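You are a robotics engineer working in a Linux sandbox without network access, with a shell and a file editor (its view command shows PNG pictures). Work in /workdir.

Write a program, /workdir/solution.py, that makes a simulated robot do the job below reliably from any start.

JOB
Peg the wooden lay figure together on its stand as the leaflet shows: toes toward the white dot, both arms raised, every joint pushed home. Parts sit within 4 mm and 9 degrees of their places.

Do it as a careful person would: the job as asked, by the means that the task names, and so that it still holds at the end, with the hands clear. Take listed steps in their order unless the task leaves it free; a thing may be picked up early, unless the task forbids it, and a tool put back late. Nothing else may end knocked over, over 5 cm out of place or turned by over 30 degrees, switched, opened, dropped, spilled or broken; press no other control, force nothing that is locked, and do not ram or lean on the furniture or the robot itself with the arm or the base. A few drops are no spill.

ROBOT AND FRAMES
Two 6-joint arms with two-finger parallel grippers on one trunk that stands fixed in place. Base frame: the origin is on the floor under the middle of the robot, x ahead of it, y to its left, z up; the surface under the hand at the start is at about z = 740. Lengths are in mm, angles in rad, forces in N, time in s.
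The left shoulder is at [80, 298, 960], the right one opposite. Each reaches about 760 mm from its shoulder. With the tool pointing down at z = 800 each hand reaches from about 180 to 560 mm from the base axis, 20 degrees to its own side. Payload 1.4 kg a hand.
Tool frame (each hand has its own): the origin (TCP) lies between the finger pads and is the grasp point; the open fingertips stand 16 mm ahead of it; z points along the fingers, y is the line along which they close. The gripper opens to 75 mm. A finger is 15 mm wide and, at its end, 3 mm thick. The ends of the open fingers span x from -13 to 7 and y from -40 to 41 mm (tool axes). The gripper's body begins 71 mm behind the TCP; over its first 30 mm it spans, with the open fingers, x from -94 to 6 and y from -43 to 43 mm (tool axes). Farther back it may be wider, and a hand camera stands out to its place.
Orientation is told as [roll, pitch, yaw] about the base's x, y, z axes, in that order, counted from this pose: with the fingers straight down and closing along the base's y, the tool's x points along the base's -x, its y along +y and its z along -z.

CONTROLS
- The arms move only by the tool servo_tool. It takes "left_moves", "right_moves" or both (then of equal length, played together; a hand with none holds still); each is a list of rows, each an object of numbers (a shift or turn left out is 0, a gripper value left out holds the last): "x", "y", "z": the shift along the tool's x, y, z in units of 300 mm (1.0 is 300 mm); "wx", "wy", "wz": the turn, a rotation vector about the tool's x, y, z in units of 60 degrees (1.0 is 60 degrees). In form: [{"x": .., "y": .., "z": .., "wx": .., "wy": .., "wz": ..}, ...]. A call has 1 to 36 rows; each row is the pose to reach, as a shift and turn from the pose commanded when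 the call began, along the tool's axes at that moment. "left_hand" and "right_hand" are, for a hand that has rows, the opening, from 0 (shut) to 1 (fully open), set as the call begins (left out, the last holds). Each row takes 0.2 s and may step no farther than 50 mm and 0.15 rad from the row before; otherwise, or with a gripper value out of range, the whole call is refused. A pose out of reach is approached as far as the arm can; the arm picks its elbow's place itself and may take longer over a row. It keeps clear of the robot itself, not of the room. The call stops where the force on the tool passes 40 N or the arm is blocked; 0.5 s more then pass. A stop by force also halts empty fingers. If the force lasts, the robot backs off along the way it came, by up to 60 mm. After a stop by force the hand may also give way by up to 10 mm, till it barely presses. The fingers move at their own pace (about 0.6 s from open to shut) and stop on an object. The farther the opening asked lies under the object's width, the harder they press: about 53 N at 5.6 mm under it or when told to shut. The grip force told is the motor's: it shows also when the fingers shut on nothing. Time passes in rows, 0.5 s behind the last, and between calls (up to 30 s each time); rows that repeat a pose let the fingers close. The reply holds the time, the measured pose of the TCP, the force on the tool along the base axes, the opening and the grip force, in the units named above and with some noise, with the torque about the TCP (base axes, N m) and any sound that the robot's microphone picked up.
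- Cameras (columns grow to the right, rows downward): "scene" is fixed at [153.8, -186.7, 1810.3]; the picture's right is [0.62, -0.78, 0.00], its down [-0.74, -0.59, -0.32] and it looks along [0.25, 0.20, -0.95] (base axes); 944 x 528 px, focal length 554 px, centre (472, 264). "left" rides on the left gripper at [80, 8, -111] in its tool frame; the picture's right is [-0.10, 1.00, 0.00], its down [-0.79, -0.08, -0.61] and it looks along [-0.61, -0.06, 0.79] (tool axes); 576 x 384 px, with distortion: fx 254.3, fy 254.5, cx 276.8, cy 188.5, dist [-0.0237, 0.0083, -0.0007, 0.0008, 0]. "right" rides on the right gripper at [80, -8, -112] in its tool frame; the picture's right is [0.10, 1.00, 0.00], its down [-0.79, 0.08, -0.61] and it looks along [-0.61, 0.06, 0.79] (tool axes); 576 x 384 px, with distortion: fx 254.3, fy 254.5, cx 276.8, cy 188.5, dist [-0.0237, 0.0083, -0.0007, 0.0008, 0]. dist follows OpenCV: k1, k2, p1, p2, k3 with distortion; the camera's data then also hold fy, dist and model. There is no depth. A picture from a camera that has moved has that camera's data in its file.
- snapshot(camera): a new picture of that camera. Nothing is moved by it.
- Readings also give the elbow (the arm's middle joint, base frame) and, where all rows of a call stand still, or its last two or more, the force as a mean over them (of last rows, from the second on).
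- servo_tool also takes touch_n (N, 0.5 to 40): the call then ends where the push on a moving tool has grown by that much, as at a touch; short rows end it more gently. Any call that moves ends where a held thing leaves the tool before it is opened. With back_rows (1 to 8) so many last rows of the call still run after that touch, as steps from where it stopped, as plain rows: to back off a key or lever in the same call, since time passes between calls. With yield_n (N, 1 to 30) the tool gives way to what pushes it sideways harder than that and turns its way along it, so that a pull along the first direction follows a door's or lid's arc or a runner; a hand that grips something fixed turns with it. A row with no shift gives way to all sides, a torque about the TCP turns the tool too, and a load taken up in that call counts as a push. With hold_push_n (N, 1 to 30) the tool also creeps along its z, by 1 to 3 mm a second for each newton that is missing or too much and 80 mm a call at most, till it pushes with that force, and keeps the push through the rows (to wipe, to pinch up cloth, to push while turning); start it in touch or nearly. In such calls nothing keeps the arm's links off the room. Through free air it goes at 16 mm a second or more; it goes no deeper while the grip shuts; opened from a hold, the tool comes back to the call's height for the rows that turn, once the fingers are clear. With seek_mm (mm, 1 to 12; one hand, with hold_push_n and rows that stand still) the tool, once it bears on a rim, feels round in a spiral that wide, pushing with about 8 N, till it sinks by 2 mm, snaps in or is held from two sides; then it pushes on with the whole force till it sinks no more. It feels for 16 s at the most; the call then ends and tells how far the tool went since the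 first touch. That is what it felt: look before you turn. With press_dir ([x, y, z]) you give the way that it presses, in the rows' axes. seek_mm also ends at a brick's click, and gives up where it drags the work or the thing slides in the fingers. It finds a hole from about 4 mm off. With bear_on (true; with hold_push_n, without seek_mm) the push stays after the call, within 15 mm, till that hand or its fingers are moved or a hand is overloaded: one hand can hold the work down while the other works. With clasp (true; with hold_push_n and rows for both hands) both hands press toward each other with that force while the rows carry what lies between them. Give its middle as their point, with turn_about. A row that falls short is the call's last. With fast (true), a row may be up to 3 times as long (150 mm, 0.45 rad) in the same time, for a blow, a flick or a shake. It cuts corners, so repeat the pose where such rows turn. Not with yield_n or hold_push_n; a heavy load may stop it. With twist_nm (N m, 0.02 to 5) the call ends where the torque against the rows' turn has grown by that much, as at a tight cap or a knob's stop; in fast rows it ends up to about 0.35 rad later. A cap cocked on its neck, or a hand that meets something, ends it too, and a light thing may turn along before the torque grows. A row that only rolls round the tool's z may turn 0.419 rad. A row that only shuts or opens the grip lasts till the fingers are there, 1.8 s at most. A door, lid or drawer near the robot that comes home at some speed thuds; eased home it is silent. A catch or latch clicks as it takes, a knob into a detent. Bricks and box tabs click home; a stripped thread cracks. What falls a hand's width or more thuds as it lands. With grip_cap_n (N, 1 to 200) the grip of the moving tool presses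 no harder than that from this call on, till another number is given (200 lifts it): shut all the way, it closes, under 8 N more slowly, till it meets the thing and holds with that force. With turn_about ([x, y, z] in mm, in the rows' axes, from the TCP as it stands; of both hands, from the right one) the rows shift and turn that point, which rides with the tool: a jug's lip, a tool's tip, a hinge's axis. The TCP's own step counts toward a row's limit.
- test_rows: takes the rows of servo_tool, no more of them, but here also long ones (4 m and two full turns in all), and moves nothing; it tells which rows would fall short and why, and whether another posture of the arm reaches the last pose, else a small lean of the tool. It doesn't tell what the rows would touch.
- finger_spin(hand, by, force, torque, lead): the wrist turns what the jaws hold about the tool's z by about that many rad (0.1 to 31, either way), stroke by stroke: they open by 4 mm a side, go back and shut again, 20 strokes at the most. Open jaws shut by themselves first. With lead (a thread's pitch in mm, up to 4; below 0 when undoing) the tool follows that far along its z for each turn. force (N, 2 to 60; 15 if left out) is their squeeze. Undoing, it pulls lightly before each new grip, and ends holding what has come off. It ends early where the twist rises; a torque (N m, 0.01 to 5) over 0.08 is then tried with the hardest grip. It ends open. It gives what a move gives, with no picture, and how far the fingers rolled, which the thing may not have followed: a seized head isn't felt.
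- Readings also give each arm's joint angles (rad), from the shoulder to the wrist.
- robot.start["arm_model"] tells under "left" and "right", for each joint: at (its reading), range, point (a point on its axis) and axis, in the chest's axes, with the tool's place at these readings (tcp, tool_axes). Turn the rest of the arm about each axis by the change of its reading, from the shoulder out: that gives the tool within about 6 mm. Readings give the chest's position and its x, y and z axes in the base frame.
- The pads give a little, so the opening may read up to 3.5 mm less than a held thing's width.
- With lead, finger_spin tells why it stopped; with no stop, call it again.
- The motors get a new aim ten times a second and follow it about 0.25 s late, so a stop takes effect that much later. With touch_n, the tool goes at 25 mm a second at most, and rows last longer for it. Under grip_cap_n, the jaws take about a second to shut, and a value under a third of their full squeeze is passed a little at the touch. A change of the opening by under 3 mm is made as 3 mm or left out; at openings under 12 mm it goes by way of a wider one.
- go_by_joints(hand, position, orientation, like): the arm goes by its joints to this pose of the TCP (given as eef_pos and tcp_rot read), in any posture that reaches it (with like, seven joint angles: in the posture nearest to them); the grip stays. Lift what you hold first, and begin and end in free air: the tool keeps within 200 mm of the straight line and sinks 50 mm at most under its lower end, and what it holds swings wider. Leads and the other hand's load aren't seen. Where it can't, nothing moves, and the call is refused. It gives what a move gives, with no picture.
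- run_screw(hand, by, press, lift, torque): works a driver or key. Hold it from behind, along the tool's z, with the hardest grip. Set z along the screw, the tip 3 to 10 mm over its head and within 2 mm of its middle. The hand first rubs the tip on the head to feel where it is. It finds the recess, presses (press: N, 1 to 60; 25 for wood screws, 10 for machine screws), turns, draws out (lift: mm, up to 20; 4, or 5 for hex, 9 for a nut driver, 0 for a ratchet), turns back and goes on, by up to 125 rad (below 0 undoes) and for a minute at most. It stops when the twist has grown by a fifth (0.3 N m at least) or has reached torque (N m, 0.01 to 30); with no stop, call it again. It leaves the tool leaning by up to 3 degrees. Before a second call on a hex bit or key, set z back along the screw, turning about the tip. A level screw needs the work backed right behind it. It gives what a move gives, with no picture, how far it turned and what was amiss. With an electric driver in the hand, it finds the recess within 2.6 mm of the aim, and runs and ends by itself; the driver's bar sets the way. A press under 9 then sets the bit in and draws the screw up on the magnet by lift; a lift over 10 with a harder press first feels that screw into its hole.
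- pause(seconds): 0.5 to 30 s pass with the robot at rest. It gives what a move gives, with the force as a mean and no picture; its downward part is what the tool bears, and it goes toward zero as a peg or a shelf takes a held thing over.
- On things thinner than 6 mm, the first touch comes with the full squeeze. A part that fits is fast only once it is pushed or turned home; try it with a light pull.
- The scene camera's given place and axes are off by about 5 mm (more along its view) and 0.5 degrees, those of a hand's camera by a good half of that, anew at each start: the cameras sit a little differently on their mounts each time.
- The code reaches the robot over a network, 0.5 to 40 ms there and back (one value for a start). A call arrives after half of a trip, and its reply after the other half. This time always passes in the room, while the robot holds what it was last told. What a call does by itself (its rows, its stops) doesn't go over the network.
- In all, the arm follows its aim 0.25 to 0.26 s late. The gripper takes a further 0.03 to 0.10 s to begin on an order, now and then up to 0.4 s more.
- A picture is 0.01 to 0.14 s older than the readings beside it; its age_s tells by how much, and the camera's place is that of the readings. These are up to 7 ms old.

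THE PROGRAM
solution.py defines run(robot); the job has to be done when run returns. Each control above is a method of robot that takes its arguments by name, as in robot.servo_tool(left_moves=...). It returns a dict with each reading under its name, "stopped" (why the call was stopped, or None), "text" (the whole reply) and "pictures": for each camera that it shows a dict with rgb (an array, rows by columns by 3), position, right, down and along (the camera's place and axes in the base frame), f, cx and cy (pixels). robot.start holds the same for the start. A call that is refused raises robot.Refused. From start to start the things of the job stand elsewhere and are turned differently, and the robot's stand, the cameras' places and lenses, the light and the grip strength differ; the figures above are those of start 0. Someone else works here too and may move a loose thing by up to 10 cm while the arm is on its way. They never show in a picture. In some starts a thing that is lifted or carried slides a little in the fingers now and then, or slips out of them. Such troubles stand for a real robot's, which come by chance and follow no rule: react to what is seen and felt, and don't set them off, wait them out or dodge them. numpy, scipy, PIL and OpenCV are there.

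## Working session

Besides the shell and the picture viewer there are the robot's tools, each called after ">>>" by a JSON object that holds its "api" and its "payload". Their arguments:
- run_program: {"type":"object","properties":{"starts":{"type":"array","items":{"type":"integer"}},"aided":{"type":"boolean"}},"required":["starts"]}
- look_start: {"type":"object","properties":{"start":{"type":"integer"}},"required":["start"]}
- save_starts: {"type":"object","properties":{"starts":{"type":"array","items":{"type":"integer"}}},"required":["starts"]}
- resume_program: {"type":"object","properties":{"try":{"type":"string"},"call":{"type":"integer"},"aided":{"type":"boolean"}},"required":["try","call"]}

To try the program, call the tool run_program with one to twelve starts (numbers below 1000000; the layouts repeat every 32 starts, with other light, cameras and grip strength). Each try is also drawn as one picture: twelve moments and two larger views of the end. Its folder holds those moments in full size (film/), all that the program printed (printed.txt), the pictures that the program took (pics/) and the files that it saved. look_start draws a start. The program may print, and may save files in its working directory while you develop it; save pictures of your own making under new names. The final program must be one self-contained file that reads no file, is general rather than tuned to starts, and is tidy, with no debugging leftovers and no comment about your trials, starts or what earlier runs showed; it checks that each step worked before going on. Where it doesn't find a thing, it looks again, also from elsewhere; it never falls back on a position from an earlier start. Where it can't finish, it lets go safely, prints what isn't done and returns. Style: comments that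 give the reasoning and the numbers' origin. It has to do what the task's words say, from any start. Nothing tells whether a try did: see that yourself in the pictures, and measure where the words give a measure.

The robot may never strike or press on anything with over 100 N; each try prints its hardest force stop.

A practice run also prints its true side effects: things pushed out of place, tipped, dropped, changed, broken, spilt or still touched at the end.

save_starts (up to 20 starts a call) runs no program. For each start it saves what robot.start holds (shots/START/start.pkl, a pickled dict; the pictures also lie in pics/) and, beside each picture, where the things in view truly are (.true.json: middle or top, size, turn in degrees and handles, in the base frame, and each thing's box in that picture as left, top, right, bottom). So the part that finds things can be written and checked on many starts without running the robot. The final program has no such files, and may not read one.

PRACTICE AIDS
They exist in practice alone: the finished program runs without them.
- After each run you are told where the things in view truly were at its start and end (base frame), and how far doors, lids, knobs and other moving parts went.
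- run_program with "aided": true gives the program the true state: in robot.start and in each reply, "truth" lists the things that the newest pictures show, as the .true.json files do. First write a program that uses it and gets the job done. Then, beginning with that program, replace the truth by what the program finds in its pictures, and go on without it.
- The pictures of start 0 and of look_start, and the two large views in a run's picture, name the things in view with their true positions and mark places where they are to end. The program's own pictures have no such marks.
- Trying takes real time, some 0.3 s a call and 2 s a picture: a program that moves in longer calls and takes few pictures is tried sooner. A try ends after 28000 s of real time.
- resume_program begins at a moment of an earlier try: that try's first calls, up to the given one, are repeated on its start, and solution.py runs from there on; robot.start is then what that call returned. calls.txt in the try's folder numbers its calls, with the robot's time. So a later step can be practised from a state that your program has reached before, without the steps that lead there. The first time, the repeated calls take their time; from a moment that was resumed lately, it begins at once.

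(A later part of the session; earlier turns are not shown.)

```bash
cd /workdir; cat src/s6_hand* 
```

```text
# ---------------------------------------------------------------------------------------------
# The arms: their bulk, and moving them despite soft, sticky joints
# ---------------------------------------------------------------------------------------------

def ball_row(a, b, radius, count):
    return np.c_[np.linspace(a, b, count), np.full(count, radius)]


# A finger is a wedge. By its z in the tool frame: how far it reaches toward -x, and its thickness.
WEDGE_Z = (-50, -42, -31, -22, -11, 0, 10, 16)
WEDGE_X = (-94, -66, -52, -44, -34, -24, -15, -8)
WEDGE_THICK = (23.5, 21, 16, 12.5, 8.2, 5.7, 3.8, 3)
# Balls (x, y, z, radius) that cover the links, by joint frame, as seen with the other hand's camera.
LINK_BALLS = {1: ball_row((0, 0, 60), (0, 0, 264), 46, 5),
              2: ball_row((-50, 0, 40), (-60, 0, 245), 42, 6),
              3: np.array([(0, 0, 35, 42), (-48, 0, 68, 44), (-78, 0, 68, 44)]),
              6: np.r_[ball_row((-45, 0, -100), (-45, 0, -185), 32, 4), [(-85, 0, -93, 20)],
                       ball_row((-5, 0, -120), (65, 0, -120), 12, 5)]}
CAMERA_BALL = np.array([84, 8, -119, 17])
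# The plate that both arms stand on, in the base frame, with 10 mm to spare.
TRUNK_LOW, TRUNK_HIGH = np.array([-200, -445, 790]), np.array([178, 445, 880])

# The stand's disc and the ring of blocks that hold it: radius and height.
STAND_TIERS = ((65, 20), (84, 8))
# A run-up that takes each joint through its play and moves the tool by a few mm.
RUN_UP = np.array([.4, .25, .25, .5, .6, .8]) * DEG
SIDEWAYS = np.array([True, False, False, False, True, True])
# N m per rad, as measured by pressing on the mat. The wrist is by far the softest.
STIFFNESS = np.array([380., 400., 330., 12., 12., 12.])


def jaw_distance(p, opening, solid=False):
    """The distance of points, in the tool frame, from the fingers and the gripper's front; with
    solid, the room between the fingers counts as theirs."""
    x, z, out = p[..., 0], p[..., 2], abs(p[..., 1]) - opening / 2
    beyond = np.stack([np.maximum(x - 6.5, 0.75 * (np.interp(z, WEDGE_Z, WEDGE_X) - x)),
                       np.maximum(-out - 99 * solid, 0.94 * (out - np.interp(z, WEDGE_Z, WEDGE_THICK))),
                       np.maximum(z - 16.5, -60 - z)], -1)
    finger = norm(np.maximum(beyond, 0)) + np.minimum(beyond.max(-1), 0)
    wide = max(45, opening / 2 + 24)
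    return np.minimum(finger, box_distance(p, np.array([-96, -wide, -86]), np.array([7, wide, -49])))


@functools.lru_cache(64)
def jaw_points(opening, across=2):
    """Points along the edges of the fingers and the gripper's front; with more across, on the faces too."""
    half, wide = opening / 2, max(45, opening / 2 + 24)
    points = [(x, s * (half + y), z) for z, back, thick in zip(WEDGE_Z, WEDGE_X, WEDGE_THICK)
              for x in np.linspace(6.5, back, across) for y in (0, thick) for s in (1, -1) if y or z > -20]
    return np.array(points + list(itertools.product((-96, -45, 7), (-wide, 0, wide), (-49, -86))), float)


@functools.cache
def jaw_shape(opening, whole):
    """The gripper as it hides things in pictures: its fingers and front, or the whole of it."""
    points = jaw_points(opening)
    pieces = [points[(points[:, 1] * s > 0) & (points[:, 2] > -45)] for s in (1, -1)]
    pieces.append(points[points[:, 2] < -45])
    if whole:
        pieces += [block((-80, -34, -215), (-10, 34, -86)), block((-10, -25, -138), (102, 25, -100))]
    return Shape('gripper', 0, [], *[Piece(corners, OTHER) for corners in pieces])


def subdivide(path, step, swing):
    """The joint path with points between, at most step mm and swing rad apart at the tool."""
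    path = np.asarray(path)
    out = [path[:1]]
    for a, b in zip(path[:-1], path[1:]):
        tools = forward(np.linspace(a, b, 9))
        moves = gap(tools[:-1], tools[1:])
        size = max(8 * norm(moves[:, :3]).max() / step, 8 * norm(moves[:, 3:]).max() * DEG / swing,
                   abs(b - a).max() / (1.3 * swing))
        out.append(np.linspace(a, b, int(np.ceil(max(size, 1))) + 1)[1:])
    return np.concatenate(out)


class Hand:
    """One arm. It is moved by true joint angles, which become rows for the robot's own kinematics."""

    def __init__(self, robot, name):
        self.robot, self.name, self.side = robot, name, SIDE[name]
        self.cal = Calibration(self.side)
        first_joint = robot.start['arm_model'][name]['point'][0]
        self.base = shift(*np.round(robot.start['chest position']) + [first_joint[0], first_joint[1], 0])
        self.command = self.told_pose(robot.start)
        self.reading = np.r_[backward(inv(self.base) @ self.command), np.zeros(6)]
        # How far each joint stops short of its command, going down and going up; learnt while moving.
        self.friction = np.tile(np.array([.2, .25, .25, .6, .55, .6]) * DEG, (2, 1))
        self.astray, self.lens = False, View(robot.start['pictures'][name])
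        # The part in the fingers, and its pose in the tool frame.
        self.held = self.hold = None
        self.note(robot.start)

    def told_pose(self, reply):
        M = shift(*reply[self.name + '_eef_pos'])
        M[:3, :3] = Rotation.from_euler('xyz', reply[self.name + '_tcp_rot']).as_matrix() @ np.diag([-1, 1, -1])
        return M

    def leaned(self, reading, q):
        """The reading after the motors have gone to q: they cross their play before the links follow."""
        return np.r_[q, np.clip(reading[6:] + (q - reading[:6]) / self.cal.play, -1, 1)]

    def note(self, reply):
        a, s = reply[self.name + '_joint angles'], -self.side
        q = np.array([s * a[0], a[1], a[3], a[4], s * (a[5] - np.pi / 2), s * a[6]])
        by_pose = backward(inv(self.base) @ self.told_pose(reply))
        self.reading = self.leaned(self.reading, (q + by_pose) / 2 if abs(q - by_pose).max() < 0.005 else q)
        self.angles = list(a)
        self.width = reply[self.name + '_grip_width']
        self.squeeze = reply[self.name + '_finger_force']
        self.force = np.array(reply[self.name + '_force'], float)

    @property
    def joints(self):
        return self.cal.joints(self.reading)

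    @property
    def pose(self):
        return self.cal.tool(self.joints)

    @property
    def load(self):
        """The held part as balls in the tool frame."""
        return np.zeros((0, 4)) if self.held is None else moved_balls(self.hold, self.held.shape.balls)

    @property
    def from_base(self):
        return self.cal.root @ inv(self.base)

    def look(self, picture=None):
        """A new picture, placed by the calibration. Its camera data are the finest reading there is."""
        view = View(picture or self.robot.snapshot(camera=self.name)['pictures'][self.name])
        self.reading = self.leaned(self.reading, backward(inv(self.base) @ view.told @ inv(nominal_mount(self.side))))
        view.hand, view.reading, view.opening = self, self.reading, self.width
        self.cal.place(view)
        return view

    def balls(self, joints):
        frames = link_frames(joints)
        balls = [(frames[k], b) for k, b in LINK_BALLS.items()] + [(frames[6], CAMERA_BALL[None] * [1, self.side, 1, 1])]
        return (np.concatenate([carry(self.cal.root @ F, b[:, :3]) for F, b in balls], -2),
                np.concatenate([b[:, 3] for _, b in balls]))

    def bulk(self, joints=None):
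        """The whole arm and its load as balls, for the other arm to keep away from."""
        joints = self.joints if joints is None else joints
        centres, radii = self.balls(joints)
        jaws = jaw_points(self.width)
        at_tool = np.r_[np.c_[jaws, np.full(len(jaws), 8.)], self.load]
        return np.r_[np.c_[centres, radii], moved_balls(self.cal.tool(joints), at_tool)]

    def skid(self, point):
        """How far (mm) a point of the tool slips sideways for each mm that an obstacle holds it up."""
        J = self.cal.root[:3, :3] @ jacobian(self.joints, carry(inv(self.cal.root), point))[:3]
        give = J / STIFFNESS @ J[2]
        return give[:2] / give[2]

    def send(self, commands, opening=None):
        """Plays motor angles, one set to a row; returns the last reply."""
        options = {} if opening is None else {self.name + '_hand': float(np.clip(opening / 75, 0, 1))}
        commands = subdivide(np.r_[backward(inv(self.base) @ self.command)[None], commands], 48, 0.145)[1:]
        poses = self.base @ forward(commands)
        for first in range(0, len(poses), 36):
            batch = poses[first:first + 36]
            rows = [dict(zip(('x', 'y', 'z', 'wx', 'wy', 'wz'), map(float, v)))
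                    for v in gap(self.command, batch) / [300, 300, 300, 60, 60, 60]]
            reply = self.robot.servo_tool(**{self.name + '_moves': rows}, **options)
            self.command = self.told_pose(reply) if 'pose is now the measured' in reply['text'] else batch[-1]
            if 'out of reach' in reply['text'] and not reply['stopped']:
                self.command, self.astray = self.told_pose(reply), True
                reply['stopped'] = 'out of reach'
            if reply['stopped']:
                break
        return reply

    def anchor(self):
        """Rows count from the commanded pose, which is not told after a row fell short. This sets it."""
        self.astray = False
        angles = Rotation.from_matrix(self.command[:3, :3] @ np.diag([-1, 1, -1])).as_euler('xyz')
        try:
            self.note(self.robot.go_by_joints(hand=self.name, position=self.command[:3, 3].tolist(),
                                              orientation=angles.tolist(), like=self.angles))
        except self.robot.Refused:
            self.astray = True

    def plan_motors(self, path):
        """For each step of a path: the command that overcomes friction and play, and the reading to come."""
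        reading, joints, commands = self.reading, self.joints, []
        for goal, bend in zip(path, self.cal.bend(path)):
            way = np.clip((goal - joints) / (0.04 * DEG), -1, 1)
            lean = reading[6:] + abs(way) * (np.sign(way) - reading[6:])
            reading, joints = np.r_[goal - bend + self.cal.play * lean, lean], goal
            commands.append(reading[:6] + way * np.where(way > 0, self.friction[1], self.friction[0]))
        return np.array(commands), reading, way

    def follow(self, rows, opening=None, learn=0.2):
        """Goes through true joint angles, one set to a row, and comes to rest at the last."""
        commands, expected, way = self.plan_motors(rows)
        reply = self.send(np.r_[commands, commands[-1:]], opening)
        if not reply['stopped']:
            self.reading = expected
        self.note(reply)
        if self.held is not None and self.width < 2:
            raise Trouble(f'the {self.held.shape.name} has left the {self.name} hand')
        if reply['stopped']:
            raise Trouble(f'the {self.name} arm {reply["stopped"]}')
        short = (expected[:6] - self.reading[:6]) * way
        if abs(short).max() < DEG:
            self.friction += learn * short * np.array([way < -0.9, way > 0.9])

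    def line(self, goal, spacing):
        """The joint path along the straight line to a tool pose."""
        start = self.pose
        way = gap(start, goal)
        count = int(np.ceil(max(norm(way[:3]) / spacing, norm(way[3:]) / 4, 1)))
        path = self.cal.solve(start @ motion(way * np.linspace(0, 1, count + 1)[1:, None]))
        if slack(path).min() < -0.05:
            raise NoWay(f'the {self.name} arm does not reach')
        return path

    def move(self, goal, spacing=12.):
        self.follow(self.line(goal, spacing))

    def creep(self, goal, way):
        """A short move in free air that ends with each joint going the given way. Play and friction
        then act alike each time, so what a picture has told of the arm's error goes on holding."""
        joints = self.line(goal, np.inf)[-1]
        self.follow(joints - np.outer([1, 1, 0.4, 0], way * RUN_UP), learn=0.4)

    def slide(self, goal, spacing=2.5):
        """A slow move along a peg. The joints that set the tool sideways don't turn back across
        their play for the sake of a fraction of a millimetre."""
        path, joints = self.line(goal, spacing), self.joints
        held_back = SIDEWAYS & ((path[-1] - joints) * self.reading[6:] < 0) & (abs(path[-1] - joints) < RUN_UP / 2)
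        self.follow(np.where(held_back, joints, path), learn=0)

    def set_opening(self, opening):
        """Moves the fingers alone: a row that stands still lasts until they are there."""
        reply = self.send(backward(inv(self.base) @ self.command)[None], opening)
        self.note(reply)


class Space:
    """What one arm has to keep clear of: balls, the table, the mat, the leaflet and the trunk."""

    def __init__(self, hand, balls, leaflet):
        self.hand, self.balls = hand, balls
        self.boxes = [(np.eye(4), np.array([-900, -900, -100]), np.array([900, 900, TABLE_Z])),
                      (np.eye(4), np.r_[MAT_LOW, -100], np.r_[MAT_HIGH, 0]),
                      (inv(hand.from_base), TRUNK_LOW, TRUNK_HIGH),
                      leaflet]

    def clearance(self, joints, opening, load=None, solid=True, walls=True):
        """The least distance (mm) for each posture. The load is balls in the tool frame.

        The calibration is poorer away from the fingers, so the links count as 4 mm nearer."""
        hand = self.hand
        least = np.empty(len(joints))
        for first in range(0, len(joints), 400):
            some = joints[first:first + 400]
            tools = hand.cal.tool(some)
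            centres, radii = hand.balls(some)
            radii = radii + 4
            # The upper arm's five balls stand on the trunk.
            points, sizes = np.concatenate([centres[:, 5:], carry(tools, jaw_points(opening))], 1), radii[5:]
            sizes = np.r_[sizes, np.zeros(points.shape[1] - len(sizes))]
            if load is not None:
                held = carry(tools, load[:, :3])
                centres, radii = np.concatenate([centres, held], 1), np.r_[radii, load[:, 3]]
                points, sizes = np.concatenate([points, held], 1), np.r_[sizes, load[:, 3]]
            found = [np.full(len(some), 100.)]
            if walls:
                found += [(box_distance(carry(M, points), low, high) - sizes).min(1) for M, low, high in self.boxes]
                found += [(np.maximum(norm(points[..., :2]) - radius, points[..., 2] - top) - sizes).min(1)
                          for radius, top in STAND_TIERS]
            near = cKDTree(points.reshape(-1, 3)[::2]).query(self.balls[:, :3])[0] - self.balls[:, 3]
            balls = self.balls[(near < 110) | (self.balls[:, 2] > 150)]
            if len(balls):
                found.append((jaw_distance(carry(inv(tools), balls[:, :3]), opening, solid) - balls[:, 3]).min(1))
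                square = (centres ** 2).sum(-1)[..., None] + (balls[:, :3] ** 2).sum(-1) - 2 * centres @ balls[:, :3].T
                found.append((np.sqrt(np.maximum(square, 0)) - radii[:, None] - balls[:, 3]).min((1, 2)))
            least[first:first + 400] = np.min(found, 0)
        return least

    def free(self, path, opening, load, margin):
        """Whether a joint path keeps the margin; near its ends it may be as tight as they are."""
        path = subdivide(path, 7, 0.04)
        if self.clearance(path[3::6], opening, load).min(initial=0) < -15:
            return False
        room = self.clearance(path, opening, load)
        steps = np.arange(len(path))
        allowed = np.minimum(margin, np.minimum(room[0] - 0.7 + 0.8 * steps, room[-1] - 0.7 + 0.8 * steps[::-1]))
        return (room >= allowed).all()

    def route(self, start, goal, opening, load, margin):
        """A joint path between two postures: straight if that is free, else the shortest detour found."""
        if self.free([start, goal], opening, load, margin):
            return np.array([start, goal])
        cal, random = self.hand.cal, np.random.default_rng(0)

        def retreats(joints):
            """Postures near an end: higher up, drawn back along the fingers, and so on."""
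            tool = cal.tool(joints)
            moves = np.r_[[UP * d for d in (40, 90, 150)], [-tool[:3, 2] * d for d in (50, 110)],
                          random.normal(0, 50, (30, 3)) + 30 * UP - 40 * tool[:3, 2]]
            options = cal.solve(placed(np.tile(tool, (len(moves), 1, 1)), tool[:3, 3] + moves))
            options = options[slack(options) > 0.03]
            options = (q for q in options[self.clearance(options, opening, load) > margin + 4]
                       if self.free([joints, q], opening, load, margin))
            return [joints] + list(itertools.islice(options, 7))

        folded = [None] + [np.array([q1, -0.2, 1.9, 0.9, 0, (start[5] + goal[5]) / 2])
                           for q1 in ((start[0] + goal[0]) / 2, start[0], goal[0], 0.3 * self.hand.side)]
        paths = [np.array([q for q in (start, a, via, b, goal) if q is not None])
                 for a, via, b in itertools.product(retreats(start), folded, retreats(goal))]
        paths.sort(key=lambda path: norm(np.diff(path, axis=0) * [2, 2, 1.5, 1, 1, .7]).sum())
        for path in paths[1:]:
            path = path[np.r_[True, abs(np.diff(path, axis=0)).max(1) > 0]]
            if self.clearance((path[1:] + path[:-1]) / 2, opening, load).min() > 0 and \
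                    self.free(path, opening, load, margin):
                return path
        return None

    def paced(self, path, opening, load):
        """Rows along a route. The arm trails its rows and so cuts corners: it goes slowly where there
        is little room, and each corner gets a row of its own."""
        rows = []
        for leg in zip(path[:-1], path[1:]):
            fine = subdivide(leg, 4, 0.0125)
            pace = np.clip(self.clearance(fine, opening, load) / 4.5, 3, 10)
            times = np.r_[0, np.cumsum(1 / pace[1:])]
            shares = np.interp(np.linspace(0, times[-1], int(times[-1]) + 2)[1:], times, np.linspace(0, 1, len(fine)))
            rows += list(leg[0] + np.outer(np.r_[shares, 1], leg[1] - leg[0]))
        return np.array(rows[:-1])
```

```bash
cd /workdir; cat src/s7_plan* 
```

```text
# ---------------------------------------------------------------------------------------------
# Choosing a grasp that serves where a part is and where it has to go
# ---------------------------------------------------------------------------------------------

HEADINGS = np.arange(24) * 15 * DEG
PITCHES = np.arange(-60, 151, 7.5) * DEG
# Where a part's grip lies on the pads (x and z in the tool frame), and what that costs: low parts
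# need the very tip, which holds less well.
PADS = ((-4, 4, 0.), (0, 9, 0.8), (2, 12, 2.5))
# The open fingers are this much wider than the part; the narrow one is for the figure and tight places.
WIDE, NARROW = 20., 11.
# How far the tool stands back before and after a grasp, and how far a part is first lifted.
BACK, LIFT = 55., 34.
# What it costs to put a part down and take it again, and to pass it to the other hand.
STOPOVER, HANDOVER = 4., 7.

# Grasps by variant and heading: tool poses in the part's frame, each variant's width, and costs.
Grasps = collections.namedtuple('Grasps', 'tools widths costs')
# One stretch of a part's way: the hand takes it by the grasp and brings it to the pose. In a handover
# that pose is in the air, and the relay is the other hand's stretch from there.
Leg = collections.namedtuple('Leg', 'cost hand grasp width opening pose relay', defaults=[None] * 6)
NO_WAY = Leg(np.inf)


@functools.cache
def grasps(shape):
    """The fingers have to close on the grip alone: what stands out farther should be 3 mm from them."""
    found, skin = [], np.concatenate([piece.skin() for piece in shape.pieces])
    for (point, closing, width, rank), (x, z, cost), pitch in itertools.product(shape.grips, PADS, PITCHES):
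        G = shift(*point if np.ndim(point) else point * UP) @ tool_axes(HEADINGS, pitch) @ shift(-x, 0, -z)
        some = np.ones(len(G), bool) if closing is None else abs(G[:, :3, 1] @ closing) > 0.99
        local, room = carry(inv(G[some]), skin), np.full(len(G), -1.)
        out = (abs(local[..., 1]) > width / 2 + 1.2) | (local[..., 2] < -35)
        distance = np.full(out.shape, 3.)
        distance[out] = jaw_distance(local[out], width, True)
        room[some] = distance.min(1, initial=3)
        if room.max() > 1:
            found.append((G, width, np.where(room > 1, cost + rank + 3 - room, np.inf)))
    return Grasps(*map(np.array, zip(*found)))


def with_extra(shape, tools, widths, costs):
    """The shape's grasps and some more. The headings of these are the turns that leave the part alike."""
    alike = np.where(abs(wrap(HEADINGS, shape.period or HEADINGS[1])) < 1e-6, 0, np.inf)
    extra = turn(2, HEADINGS) @ np.reshape(tools, (-1, 1, 4, 4)), widths, np.add.outer(costs, alike)
    return Grasps(*map(np.concatenate, zip(grasps(shape), extra)))


def backed(tools, distance):
    """The tool drawn back from a part, halfway between upward and along the fingers."""
    return placed(tools, tools[..., :3, 3] + distance * unit(UP - tools[..., :3, 2]))


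class Station:
    """What each grasp of a part costs one hand at one pose. Reach is worked out for all of them at
    once, clearance only for those that come into question."""

    def __init__(self, space, body, choice, on_figure=False):
        self.space, self.hand, self.body, self.on_figure = space, space.hand, body, on_figure
        self.tools, self.widths = body.pose @ choice.tools, choice.widths
        self.cost, self.checked = np.full(choice.costs.shape, np.inf), np.zeros(choice.costs.shape, bool)
        self.openings = np.zeros(choice.costs.shape)
        usable = np.isfinite(choice.costs) & (self.tools[..., 2, 2] < 0.4)
        lowest = carry(self.tools[usable], [CAMERA_BALL[:3], (6.5, 0, 16), (-8, 0, 16), (-96, 0, -49)])
        usable[usable] = (lowest[..., 2] - ground(lowest) > [CAMERA_BALL[3] + 4, 1.5, 1.5, 2]).all(-1)
        tools, cost = self.tools[usable], choice.costs[usable] / 2
        room = slack(self.hand.cal.solve(tools))
        # The fingers should close level, and on the figure the camera should look in under the part.
        cost = cost + 8 * np.maximum(abs(tools[:, 2, 1]) - 0.1, 0)
        if on_figure:
            cost = cost + 6 * np.maximum(-(tools[:, 2, :3] @ self.hand.cal.mount[:3, 2]) - 0.3, 0)
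        self.cost[usable] = np.where(room > 0.04, cost + 6 * np.maximum(0.3 - room, 0), np.inf)

    def tightness(self, tools, opening):
        """The cost of tight places on the way to these grasps and up from them."""
        way = np.stack([backed(tools, d) for d in (0, 12, 28, BACK)] +
                       [shift(z=z) @ tools for z in (14, 26 if self.on_figure else LIFT)], 1)
        joints, own = self.hand.cal.solve(way), self.body.balls
        room = self.space.clearance(joints.reshape(-1, 6), opening, solid=False).reshape(len(tools), -1).min(1)
        room = np.minimum(room, self.space.clearance(joints[:, 3], opening))
        local = carry(inv(way[:, :4]), own[:, :3])
        by_itself = np.minimum((jaw_distance(local, opening) - own[:, 3]).min((1, 2)),
                               (jaw_distance(local[:, 3], opening, True) - own[:, 3]).min(1) - 3)
        fine = (room > 1.5) & (by_itself > 1) & (slack(joints).min(1) > 0.01)
        return np.where(fine, 0.04 * np.maximum(10 - room, 0) ** 2, np.inf)

    def check(self, variants, headings):
        fresh = np.zeros_like(self.checked)
        fresh[variants, headings] = True
        fresh &= ~self.checked & np.isfinite(self.cost)
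        self.checked |= fresh
        for width in np.unique(self.widths[fresh.any(1)]):
            some = fresh & (self.widths == width)[:, None]
            openings = np.minimum(width + np.array([NARROW] if self.on_figure else [WIDE, NARROW]), 75)
            costs = np.array([self.tightness(self.tools[some], opening) + 1.5 * k for k, opening in enumerate(openings)])
            self.cost[some] += costs.min(0)
            self.openings[some] = openings[costs.argmin(0)]

    def best(self, count, noise=0.):
        """The variants and headings of the cheapest grasps; with noise they are more varied."""
        noise = noise * np.random.default_rng(0).random(self.cost.shape)
        while True:
            order = np.argsort(self.cost + noise, axis=None)[:count + 50]
            variants, headings = np.unravel_index(order[np.isfinite(self.cost.flat[order])], self.cost.shape)
            if self.checked[variants[:count], headings[:count]].all():
                return variants[:count], headings[:count]
            self.check(variants, headings)


def match(source, goal, thorough):
    """The cheapest grasp for both stations: its cost, its variant and its heading at each. Unless it
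    is thorough, the cost is a lower bound."""
    alike = max(round(source.body.shape.period / HEADINGS[1]), 1)
    while True:
        at_goal = goal.cost.reshape(len(goal.cost), -1, alike)
        total = source.cost + np.tile(at_goal.min(1), 24 // alike)
        best = np.argsort(total, axis=None)[:50] if thorough else total.argmin()[None]
        k, a = np.unravel_index(best[np.isfinite(total.flat[best])], total.shape)
        if not len(k):
            return None
        b = at_goal[k, :, a % alike].argmin(1) * alike + a % alike
        if not thorough or source.checked[k[0], a[0]] and goal.checked[k[0], b[0]]:
            return total[k[0], a[0]], k[0], a[0], b[0]
        source.check(k, a)
        goal.check(k, b)


def meeting(spaces, tools, openings):
    """A pose in the air at which both arms reach their grasps of one part, or None."""
    places = carry(spaces[0].hand.from_base, grid((320, 400), (-110, 0, 110), (910, 1000)))
    poses = np.tile(np.eye(4), (len(places), 250, 1, 1))
    poses[..., :3, :3], poses[..., :3, 3] = Rotation.random(250, 0).as_matrix(), places[:, None]
    poses = poses.reshape(-1, 4, 4)
    joints = [space.hand.cal.solve(poses[:, None] @ tool @ np.array([shift(), shift(z=-BACK)]))
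              for space, tool in zip(spaces, tools)]
    room = np.minimum(*[slack(q).min(1) for q in joints])
    for k in np.argsort(-room)[:15]:
        if room[k] > 0.15 and all(space.clearance(q[k], opening).min() > 25
                                  for space, q, opening in zip(spaces, joints, openings)):
            (a, a_radii), (b, b_radii) = (space.hand.balls(q[k, 0]) for space, q in zip(spaces, joints))
            if (cdist(a, b) - a_radii[:, None] - b_radii).min() > 25:
                return poses[k]
    return None


class Planner:
    """Finds how one part gets to its seat: straight, from hand to hand, or by way of places where it
    is put down and gripped anew."""

    def __init__(self, spaces, part, seats):
        self.spaces, self.part, self.seats = spaces, part, seats
        self.holder = next((space.hand for space in spaces if space.hand.held is part), None)
        self.choice, self.stations = grasps(part.shape), {}
        self.leg = functools.cache(self.leg)
        if self.holder:
            self.choice = with_extra(part.shape, [inv(self.holder.hold)], [self.holder.width + 1.5], [0.])
        elif self.ease() > 3:
            self.choice, self.stations = self.slanted_grasps(), {}

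    def station(self, space, body):
        if (space, body) not in self.stations:
            station = self.stations[space, body] = Station(space, body, self.choice, body in self.seats)
            if self.holder and body is self.part:
                station.cost[:], station.checked[:] = np.inf, True
                station.cost[-1, 0] = 0 if space.hand is self.holder else np.inf
            elif self.holder and body not in self.seats and space.hand is not self.holder:
                station.cost[-1] = np.inf
        return self.stations[space, body]

    def ease(self):
        """What the cheapest way of taking the part costs."""
        stations = [self.station(space, self.part) for space in self.spaces]
        return min(station.cost[station.best(1)].min(initial=np.inf) for station in stations)

    def slanted_grasps(self):
        """In an awkward place a part may only be had with the pads a few degrees off its sides."""
        tools, widths, costs = self.choice
        there, random = self.part.pose @ tools, np.random.default_rng(0)
        variants, headings = np.nonzero(np.isfinite(costs) & (there[..., 2, 2] < -0.3) & (abs(there[..., 2, 1]) < 0.6))
        drawn = random.integers(len(variants), size=6000)
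        variants, headings = variants[drawn], headings[drawn]
        slant, tip = random.uniform(-1, 1, (len(drawn), 6)) * [1.5, 0, 1.5, 10, 5, 10], shift(z=10)
        tools = tools[variants, headings] @ tip @ motion(slant) @ inv(tip)
        costs = costs[variants, headings] + 2 + norm(slant[:, [3, 5]]) / 3
        choice = Grasps(tools[:, None], widths[variants], costs[:, None])
        good = np.concatenate([Station(space, self.part, choice).best(8)[0] for space in self.spaces])
        return with_extra(self.part.shape, tools[good], choice.widths[good], costs[good])

    def leg(self, source, goal, thorough):
        best = NO_WAY
        for space in self.spaces:
            here, there = self.station(space, source), self.station(space, goal)
            cost, variant, a, b = match(here, there, thorough) or (np.inf,) * 4
            if cost < best.cost:
                grasp = self.choice.tools[variant, a]
                best = Leg(cost, space.hand, grasp, self.choice.widths[variant], here.openings[variant, a],
                           there.tools[variant, b] @ inv(grasp))
        for spaces in (self.spaces, self.spaces[::-1]) if goal in self.seats else ():
            here, there = self.station(spaces[0], source), self.station(spaces[1], goal)
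            bound = here.cost.min() + there.cost.min() + HANDOVER
            if bound < best.cost:
                best = min(best, self.handover(spaces, here, there) if thorough else Leg(bound), key=lambda leg: leg.cost)
        return best

    def handover(self, spaces, here, there):
        """The cheapest pair of grasps that leave each other room, also while one hand draws back."""
        shape, (k, a), (m, b) = self.part.shape, here.best(50, 5), there.best(60, 4)
        if not len(k) or not len(m):
            return NO_WAY
        turns = [angle for angle in HEADINGS[::3] if abs(wrap(angle, shape.period or HEADINGS[1])) < 1e-6]
        m, b, turns = np.repeat(m, len(turns)), np.repeat(b, len(turns)), np.tile(turns, len(m))
        tools = self.choice.tools[k, a], turn(2, turns) @ self.choice.tools[m, b]
        widths = self.choice.widths[k], self.choice.widths[m]
        costs = here.cost[k, a][:, None] + there.cost[m, b] + HANDOVER
        tries = 0
        for i, j in zip(*np.unravel_index(np.argsort(costs, axis=None)[:4000], costs.shape)):
            pair, openings = (tools[0][i], tools[1][j]), np.minimum([widths[0][i], widths[1][j]], 75 - NARROW) + NARROW
            if all(jaw_distance(carry(inv(pair[s]) @ pair[1 - s] @ shift(z=-back), jaw_points(openings[1 - s], 4)),
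                                openings[s], True).min() > 4 for back in (0, 20, BACK) for s in (0, 1)):
                pose, tries = meeting(spaces, pair, openings), tries + 1
                if pose is not None:
                    return Leg(costs[i, j], here.hand, pair[0], widths[0][i], here.openings[k[i], a[i]], pose,
                               Leg(0, there.hand, pair[1], widths[1][j], openings[1]))
                if tries > 30:
                    break
        return NO_WAY

    def cheapest(self, chains, best=(np.inf, None)):
        """The cost of the cheapest chain of poses, and that chain."""
        def cost(chain, thorough):
            total = STOPOVER * (len(chain) - 2)
            for source, goal in zip(chain[:-1], chain[1:]):
                total += self.leg(source, goal, thorough).cost if total < best[0] else np.inf
            return total

        for bound, chain in sorted(((cost(chain, False), chain) for chain in chains), key=lambda c: c[0])[:40]:
            if bound >= best[0] - 1:
                break
            best = min(best, (cost(chain, True), chain), key=lambda c: c[0])
        return best

    def stopovers(self):
        """For some free spots on the mat, the poses in which the part could be put down there."""
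        shape, balls = self.part.shape, self.spaces[0].balls
        spots = grid(np.arange(-180, 61, 15.), np.arange(-300, 301, 15.))
        apart = cdist(spots, balls[:, :2]) - balls[:, 3]
        # The low pins only have to clear the part itself; the gripper passes over them.
        room = np.where(balls[:, 2] + balls[:, 3] < 9, np.where(apart > shape.radius + 4, np.inf, 0), apart).min(1)
        room = np.minimum(room, norm(spots) - STAND_TIERS[1][0])
        worth = np.where(room > shape.radius + 12, np.minimum(room, 90) - 0.06 * abs(spots[:, 1]), -np.inf)
        places = []
        while len(places) < 7 and worth.max() > -np.inf:
            spot = spots[worth.argmax()]
            worth[norm(spots - spot) < 75] = -np.inf
            places.append([Body(shape, shift(*spot) @ turn(2, yaw) @ rest)
                           for rest in (shape.rests if self.part.tilt > 0.7 else shape.rests[:1])
                           for yaw in HEADINGS[::2] if yaw < max(shape.period, 0.2) - 0.1 or rest[2, 2] < 0.9])
        return places

    def direct(self, seats=None):
        return self.cheapest([(self.part, seat) for seat in seats or self.seats])

    def indirect(self, best=(np.inf, None)):
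        places = self.stopovers()
        best = self.cheapest([(self.part, a, seat) for place in places for a in place for seat in self.seats], best)
        if best[0] == np.inf:
            best = self.cheapest([(self.part, a, b, seat) for place in places
                                  for a, b in itertools.permutations(place, 2) for seat in self.seats])
        return best

    def aside(self):
        """Any way of putting the part down on a free spot."""
        return self.cheapest([(self.part, a) for place in self.stopovers() for a in place])
```

```bash
cd /workdir; cat src/s8_bench* 
```

```text
# ---------------------------------------------------------------------------------------------
# The bench: what stands where, and getting the arms and their cameras about among it
# ---------------------------------------------------------------------------------------------

# What the survey looks at with the left hand (the right one mirrors it): the place on the mat, the
# distance, and the turn from the arm's own direction and the dip of the line of sight in degrees.
SURVEY = (((-125, 300), 300, 0, 80), ((-125, 260), 300, 45, 58), ((35, 300), 310, 30, 60),
          ((135, 280), 310, -17, 55), ((105, 120), 310, 30, 50), ((-25, 100), 300, -30, 62),
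          ((-135, 80), 300, -17, 82), ((-95, 170), 290, -45, 48), ((5, 220), 330, 0, 36))
PIN_BALLS = np.c_[PINS, np.full(len(PINS), 4.)]
# While a part is not accounted for, anything up to a thigh's height may stand anywhere.
ANYWHERE = np.c_[grid(np.arange(-260, 260, 80), np.arange(-440, 441, 80), [0]), np.full(84, 90.)]


def sight(hand, target, distance, heading, dip, below=19 * DEG):
    """Tool poses whose camera sees the target below the fingers, where they hide nothing."""
    heading, dip, distance = np.broadcast_arrays(heading, dip, distance)
    tools = tool_axes(heading, 52.3 * DEG - dip + below)
    way = np.stack([np.cos(heading) * np.cos(dip), np.sin(heading) * np.cos(dip), -np.sin(dip)], -1)
    return placed(tools, target - distance[..., None] * way - tools[..., :3, :3] @ hand.cal.mount[:3, 3])


def heading_to(hand, point):
    out = point - hand.cal.root[:3, 3]
    return np.arctan2(out[1], out[0])


class Bench:
    def __init__(self, robot):
        self.robot = robot
        self.hands = [Hand(robot, name) for name in SIDE]
        self.stand = Body(STAND, turn(2, -np.pi / 2), (2, 2, .2, .2, .2, 5))
        self.loose, self.seated, self.yielding = [], {}, False
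        self.leaflet = leaflet_box(LEAFLET, 15, 110)
        # Where parts were last seen that have since been moved or dropped.
        self.last_seen, self.fetched = [], []

    def other(self, hand):
        return self.hands[hand is self.hands[0]]

    @property
    def figure(self):
        return [self.stand] + list(self.seated.values())

    @property
    def missing(self):
        """The shapes of the parts that are neither loose in a known place, nor held, nor seated."""
        known = self.loose + list(self.seated.values()) + [hand.held for hand in self.hands if hand.held]
        return list((collections.Counter(step[0] for step in STEPS) -
                     collections.Counter(body.shape for body in known)).elements())

    def space(self, hand, without=(), alone=False):
        """The room for one arm; alone leaves out the other arm, which can be sent away."""
        balls = [body.balls for body in self.figure + self.loose if body not in without] + [PIN_BALLS]
        if self.missing and hand.held is None:
            balls.append(ANYWHERE)
        if not alone:
            balls.append(self.other(hand).bulk() + [0, 0, 0, 12])
        return Space(hand, np.concatenate(balls), self.leaflet)

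    def look(self, hand, picture=None, learn=True):
        """A picture, placed by the arm's calibration and the pins in it, from which the calibration learns."""
        view, cal, other = hand.look(picture), hand.cal, self.other(hand)
        if hand.width > 74 and len(cal.mount_fits) < 7:
            cal.learn_mount(view)
            cal.place(view)
        view.evidence = match_pins(view, 6 if len(cal.evidence) < 2 else 4) if learn else None
        if view.evidence:
            cal.learn(view.reading, view.evidence)
            cal.place(view)
            apply_evidence(view, view.evidence)
        view.own_jaws = [Body(jaw_shape(round(hand.width), False), inv(cal.mount))]
        view.other_jaws = [Body(jaw_shape(round(other.width), True), other.pose)]
        cover(view, [])
        return view

    def make_room(self, hand, tools):
        """Sends the other arm away if it stands where this one is about to work."""
        other = self.other(hand)
        near = Space(hand, other.bulk(), self.leaflet)
        if other.held is None and near.clearance(hand.cal.solve(np.array(tools)), 75, walls=False).min() < 30:
            self.park(other)

    def travel(self, hand, joints, opening=None):
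        """Takes the arm through free air to a posture. The other arm yields if it is in the way."""
        if hand.astray:
            hand.anchor()
        other, width = self.other(hand), max(hand.width, opening or 0)
        for margin in (16, 16, 10, 5):
            space = self.space(hand)
            path = space.route(hand.joints, joints, width, hand.load, margin)
            if path is not None:
                return hand.follow(space.paced(path, width, hand.load), opening)
            if other.held is None and not self.yielding:
                self.yielding = True
                with contextlib.suppress(NoWay):
                    self.park(other)
                self.yielding = False
        raise NoWay(f'the {hand.name} arm finds no free way')

    def parking(self, hand):
        return hand.cal.solve(hand.from_base @ placed(tool_axes(0.35 * hand.side, 0.2), (255, 390 * hand.side, 1000)))

    def park(self, hand):
        if abs(hand.joints - self.parking(hand)).max() > 0.1:
            self.travel(hand, self.parking(hand))

    def find_board(self, hand):
        """Looks from high up, going by the robot's own frame, until two pictures have shown the pins."""
        views = [self.look(hand, self.robot.start['pictures'][hand.name])]
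        for place, heading, pitch in (((330, 230, 1010), -.1, .2), ((380, 150, 1020), -.3, .3),
                                      ((300, 330, 1000), .1, .2), ((270, 130, 1000), -.4, 0),
                                      ((400, 260, 1010), 0, .1), ((260, 240, 990), -.2, 0)):
            if len(hand.cal.evidence) >= 2:
                break
            tool = placed(tool_axes(heading * hand.side, pitch), np.array(place) * [1, hand.side, 1])
            hand.follow(subdivide([hand.joints, backward(inv(hand.base) @ tool)], 38, 0.11)[1:])
            views.append(self.look(hand))
        if len(hand.cal.evidence) < 2:
            raise Trouble(f'the {hand.name} camera does not find the board')
        hand.follow(subdivide([hand.joints, self.parking(hand)], 38, 0.11)[1:])
        return views

    def survey(self, hand, sense=1):
        """Pictures of one half of the table from many sides; with sense -1, from other sides."""
        views = []
        self.park(self.other(hand))
        for place, distance, swing, dip in SURVEY:
            target = np.array([place[0], place[1] * hand.side, 0.])
            share, change = grid([1, .7, .4, 0], [0, 8, -8, 16, -16]).T
            heading = heading_to(hand, target) + share * swing * sense * hand.side * DEG
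            joints = hand.cal.solve(sight(hand, target, distance, heading, (dip + change) * DEG))
            fine = (slack(joints) > 0.06) & (self.space(hand).clearance(joints, 75) > 15)
            if fine.any():
                with contextlib.suppress(NoWay):
                    self.travel(hand, joints[fine.argmax()], 75)
                    views.append(self.look(hand))
        return views

    def inspect(self, point, count, distances=(220, 260, 300), dips=(30, 42, 55, 68, 80)):
        """Pictures of one place, each from as near as may be and from a new side."""
        options, views = [], []
        for hand in self.hands:
            swing, dip, distance = grid(np.arange(-75, 76, 15), dips, distances).T
            tools = sight(hand, point, distance, heading_to(hand, point) + swing * DEG, dip * DEG)
            joints, space = hand.cal.solve(tools), self.space(hand, alone=True)
            fine = slack(joints) > 0.08
            fine[fine] = space.clearance(joints[fine], 75) > 16
            things = np.concatenate([body.balls for body in self.figure + self.loose])
            things = things[norm(things[:, :3] - point) > 60]
            for q, tool in zip(joints[fine], tools[fine]):
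                eye = (tool @ hand.cal.mount)[:3, 3]
                if (cdist(np.linspace(point, eye, 25), things[:, :3]) > things[:, 3] + 6).all():
                    options.append((hand, q, tool, unit(eye - point), norm(eye - point)))

        def worth(option):
            hand, joints, _, side, distance = option
            novelty = min([norm(side - unit(view.pose[:3, 3] - point)) for view in views] + [0.9])
            return novelty / distance / (1 + 0.1 * norm(joints - hand.joints))

        for _ in range(count + 3):
            if options and len(views) < count:
                hand, joints, tool, *_ = options.pop(np.argmax([worth(option) for option in options]))
                with contextlib.suppress(NoWay):
                    self.make_room(hand, [tool])
                    self.travel(hand, joints, 75)
                    views.append(self.look(hand))
        return views

    def open_spots(self, views):
        """The likely spots, without those on the stand's blocks and on the leaflet."""
        spots, (frame, low, high) = likely_spots(views), self.leaflet
        return spots[(norm(spots[:, :2]) > STAND_TIERS[1][0] + 2) & (box_distance(carry(frame, spots + 15 * UP), low, high) > 4)]

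    def take_stock(self, views):
        """Finds missing parts in the pictures. Most stand upright and are plain to see; what may be
        one of the others is looked at again from new sides before it counts."""
        spots = self.open_spots(views)
        self.loose += find_parts(self.missing, views, self.figure + self.loose, spots, False, 0.72)[0]
        if not self.missing:
            return
        looked = []
        for guess in find_parts(self.missing, views, self.figure + self.loose, spots, True, 1)[1]:
            if guess.shape in self.missing and guess.support > 0.42 and len(looked) < 8 and \
                    all(norm(guess.centre - place) > 25 for place in looked):
                looked.append(guess.centre)
                close = self.inspect(guess.centre, 3)
                around = guess.centre + grid(*[np.arange(-15, 16, 3)] * 2, [0])
                around[:, 2] = ground(around)
                close += nearest_views(views, guess.centre, 2)
                best = find_parts(self.missing, close, self.figure + self.loose, around, True, 1)[1][:1]
                self.loose += [body for body in best if body.support > 0.58]

    def search(self):
        """Looks for missing parts: first around where they were last seen, then over the whole table."""
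        while self.missing and self.last_seen:
            place = self.last_seen.pop()
            self.take_stock(self.inspect(np.r_[place[:2], 10], 4, (300, 340), (45, 60, 75)))
        for sense in (1, -1):
            if self.missing:
                self.take_stock([view for hand in self.hands for view in self.survey(hand, sense)])
        self.last_seen = []
        if self.missing:
            raise Trouble('not to be found: ' + ', '.join(shape.name for shape in self.missing))

    def get_bearings(self):
        """Calibrates both arms on the board and finds the leaflet, the stand and the parts."""
        views = [view for hand in self.hands for view in self.find_board(hand)]
        views += [view for hand in self.hands for view in self.survey(hand)]
        for view in views:
            view.hand.cal.place(view)
            if view.evidence:
                apply_evidence(view, view.evidence)
        self.leaflet = leaflet_box(find_leaflet(views))
        fit([self.stand], views)
        self.stand.spread = np.array([.5, .5, .2, .2, .2, 1])
        self.take_stock(views)
```

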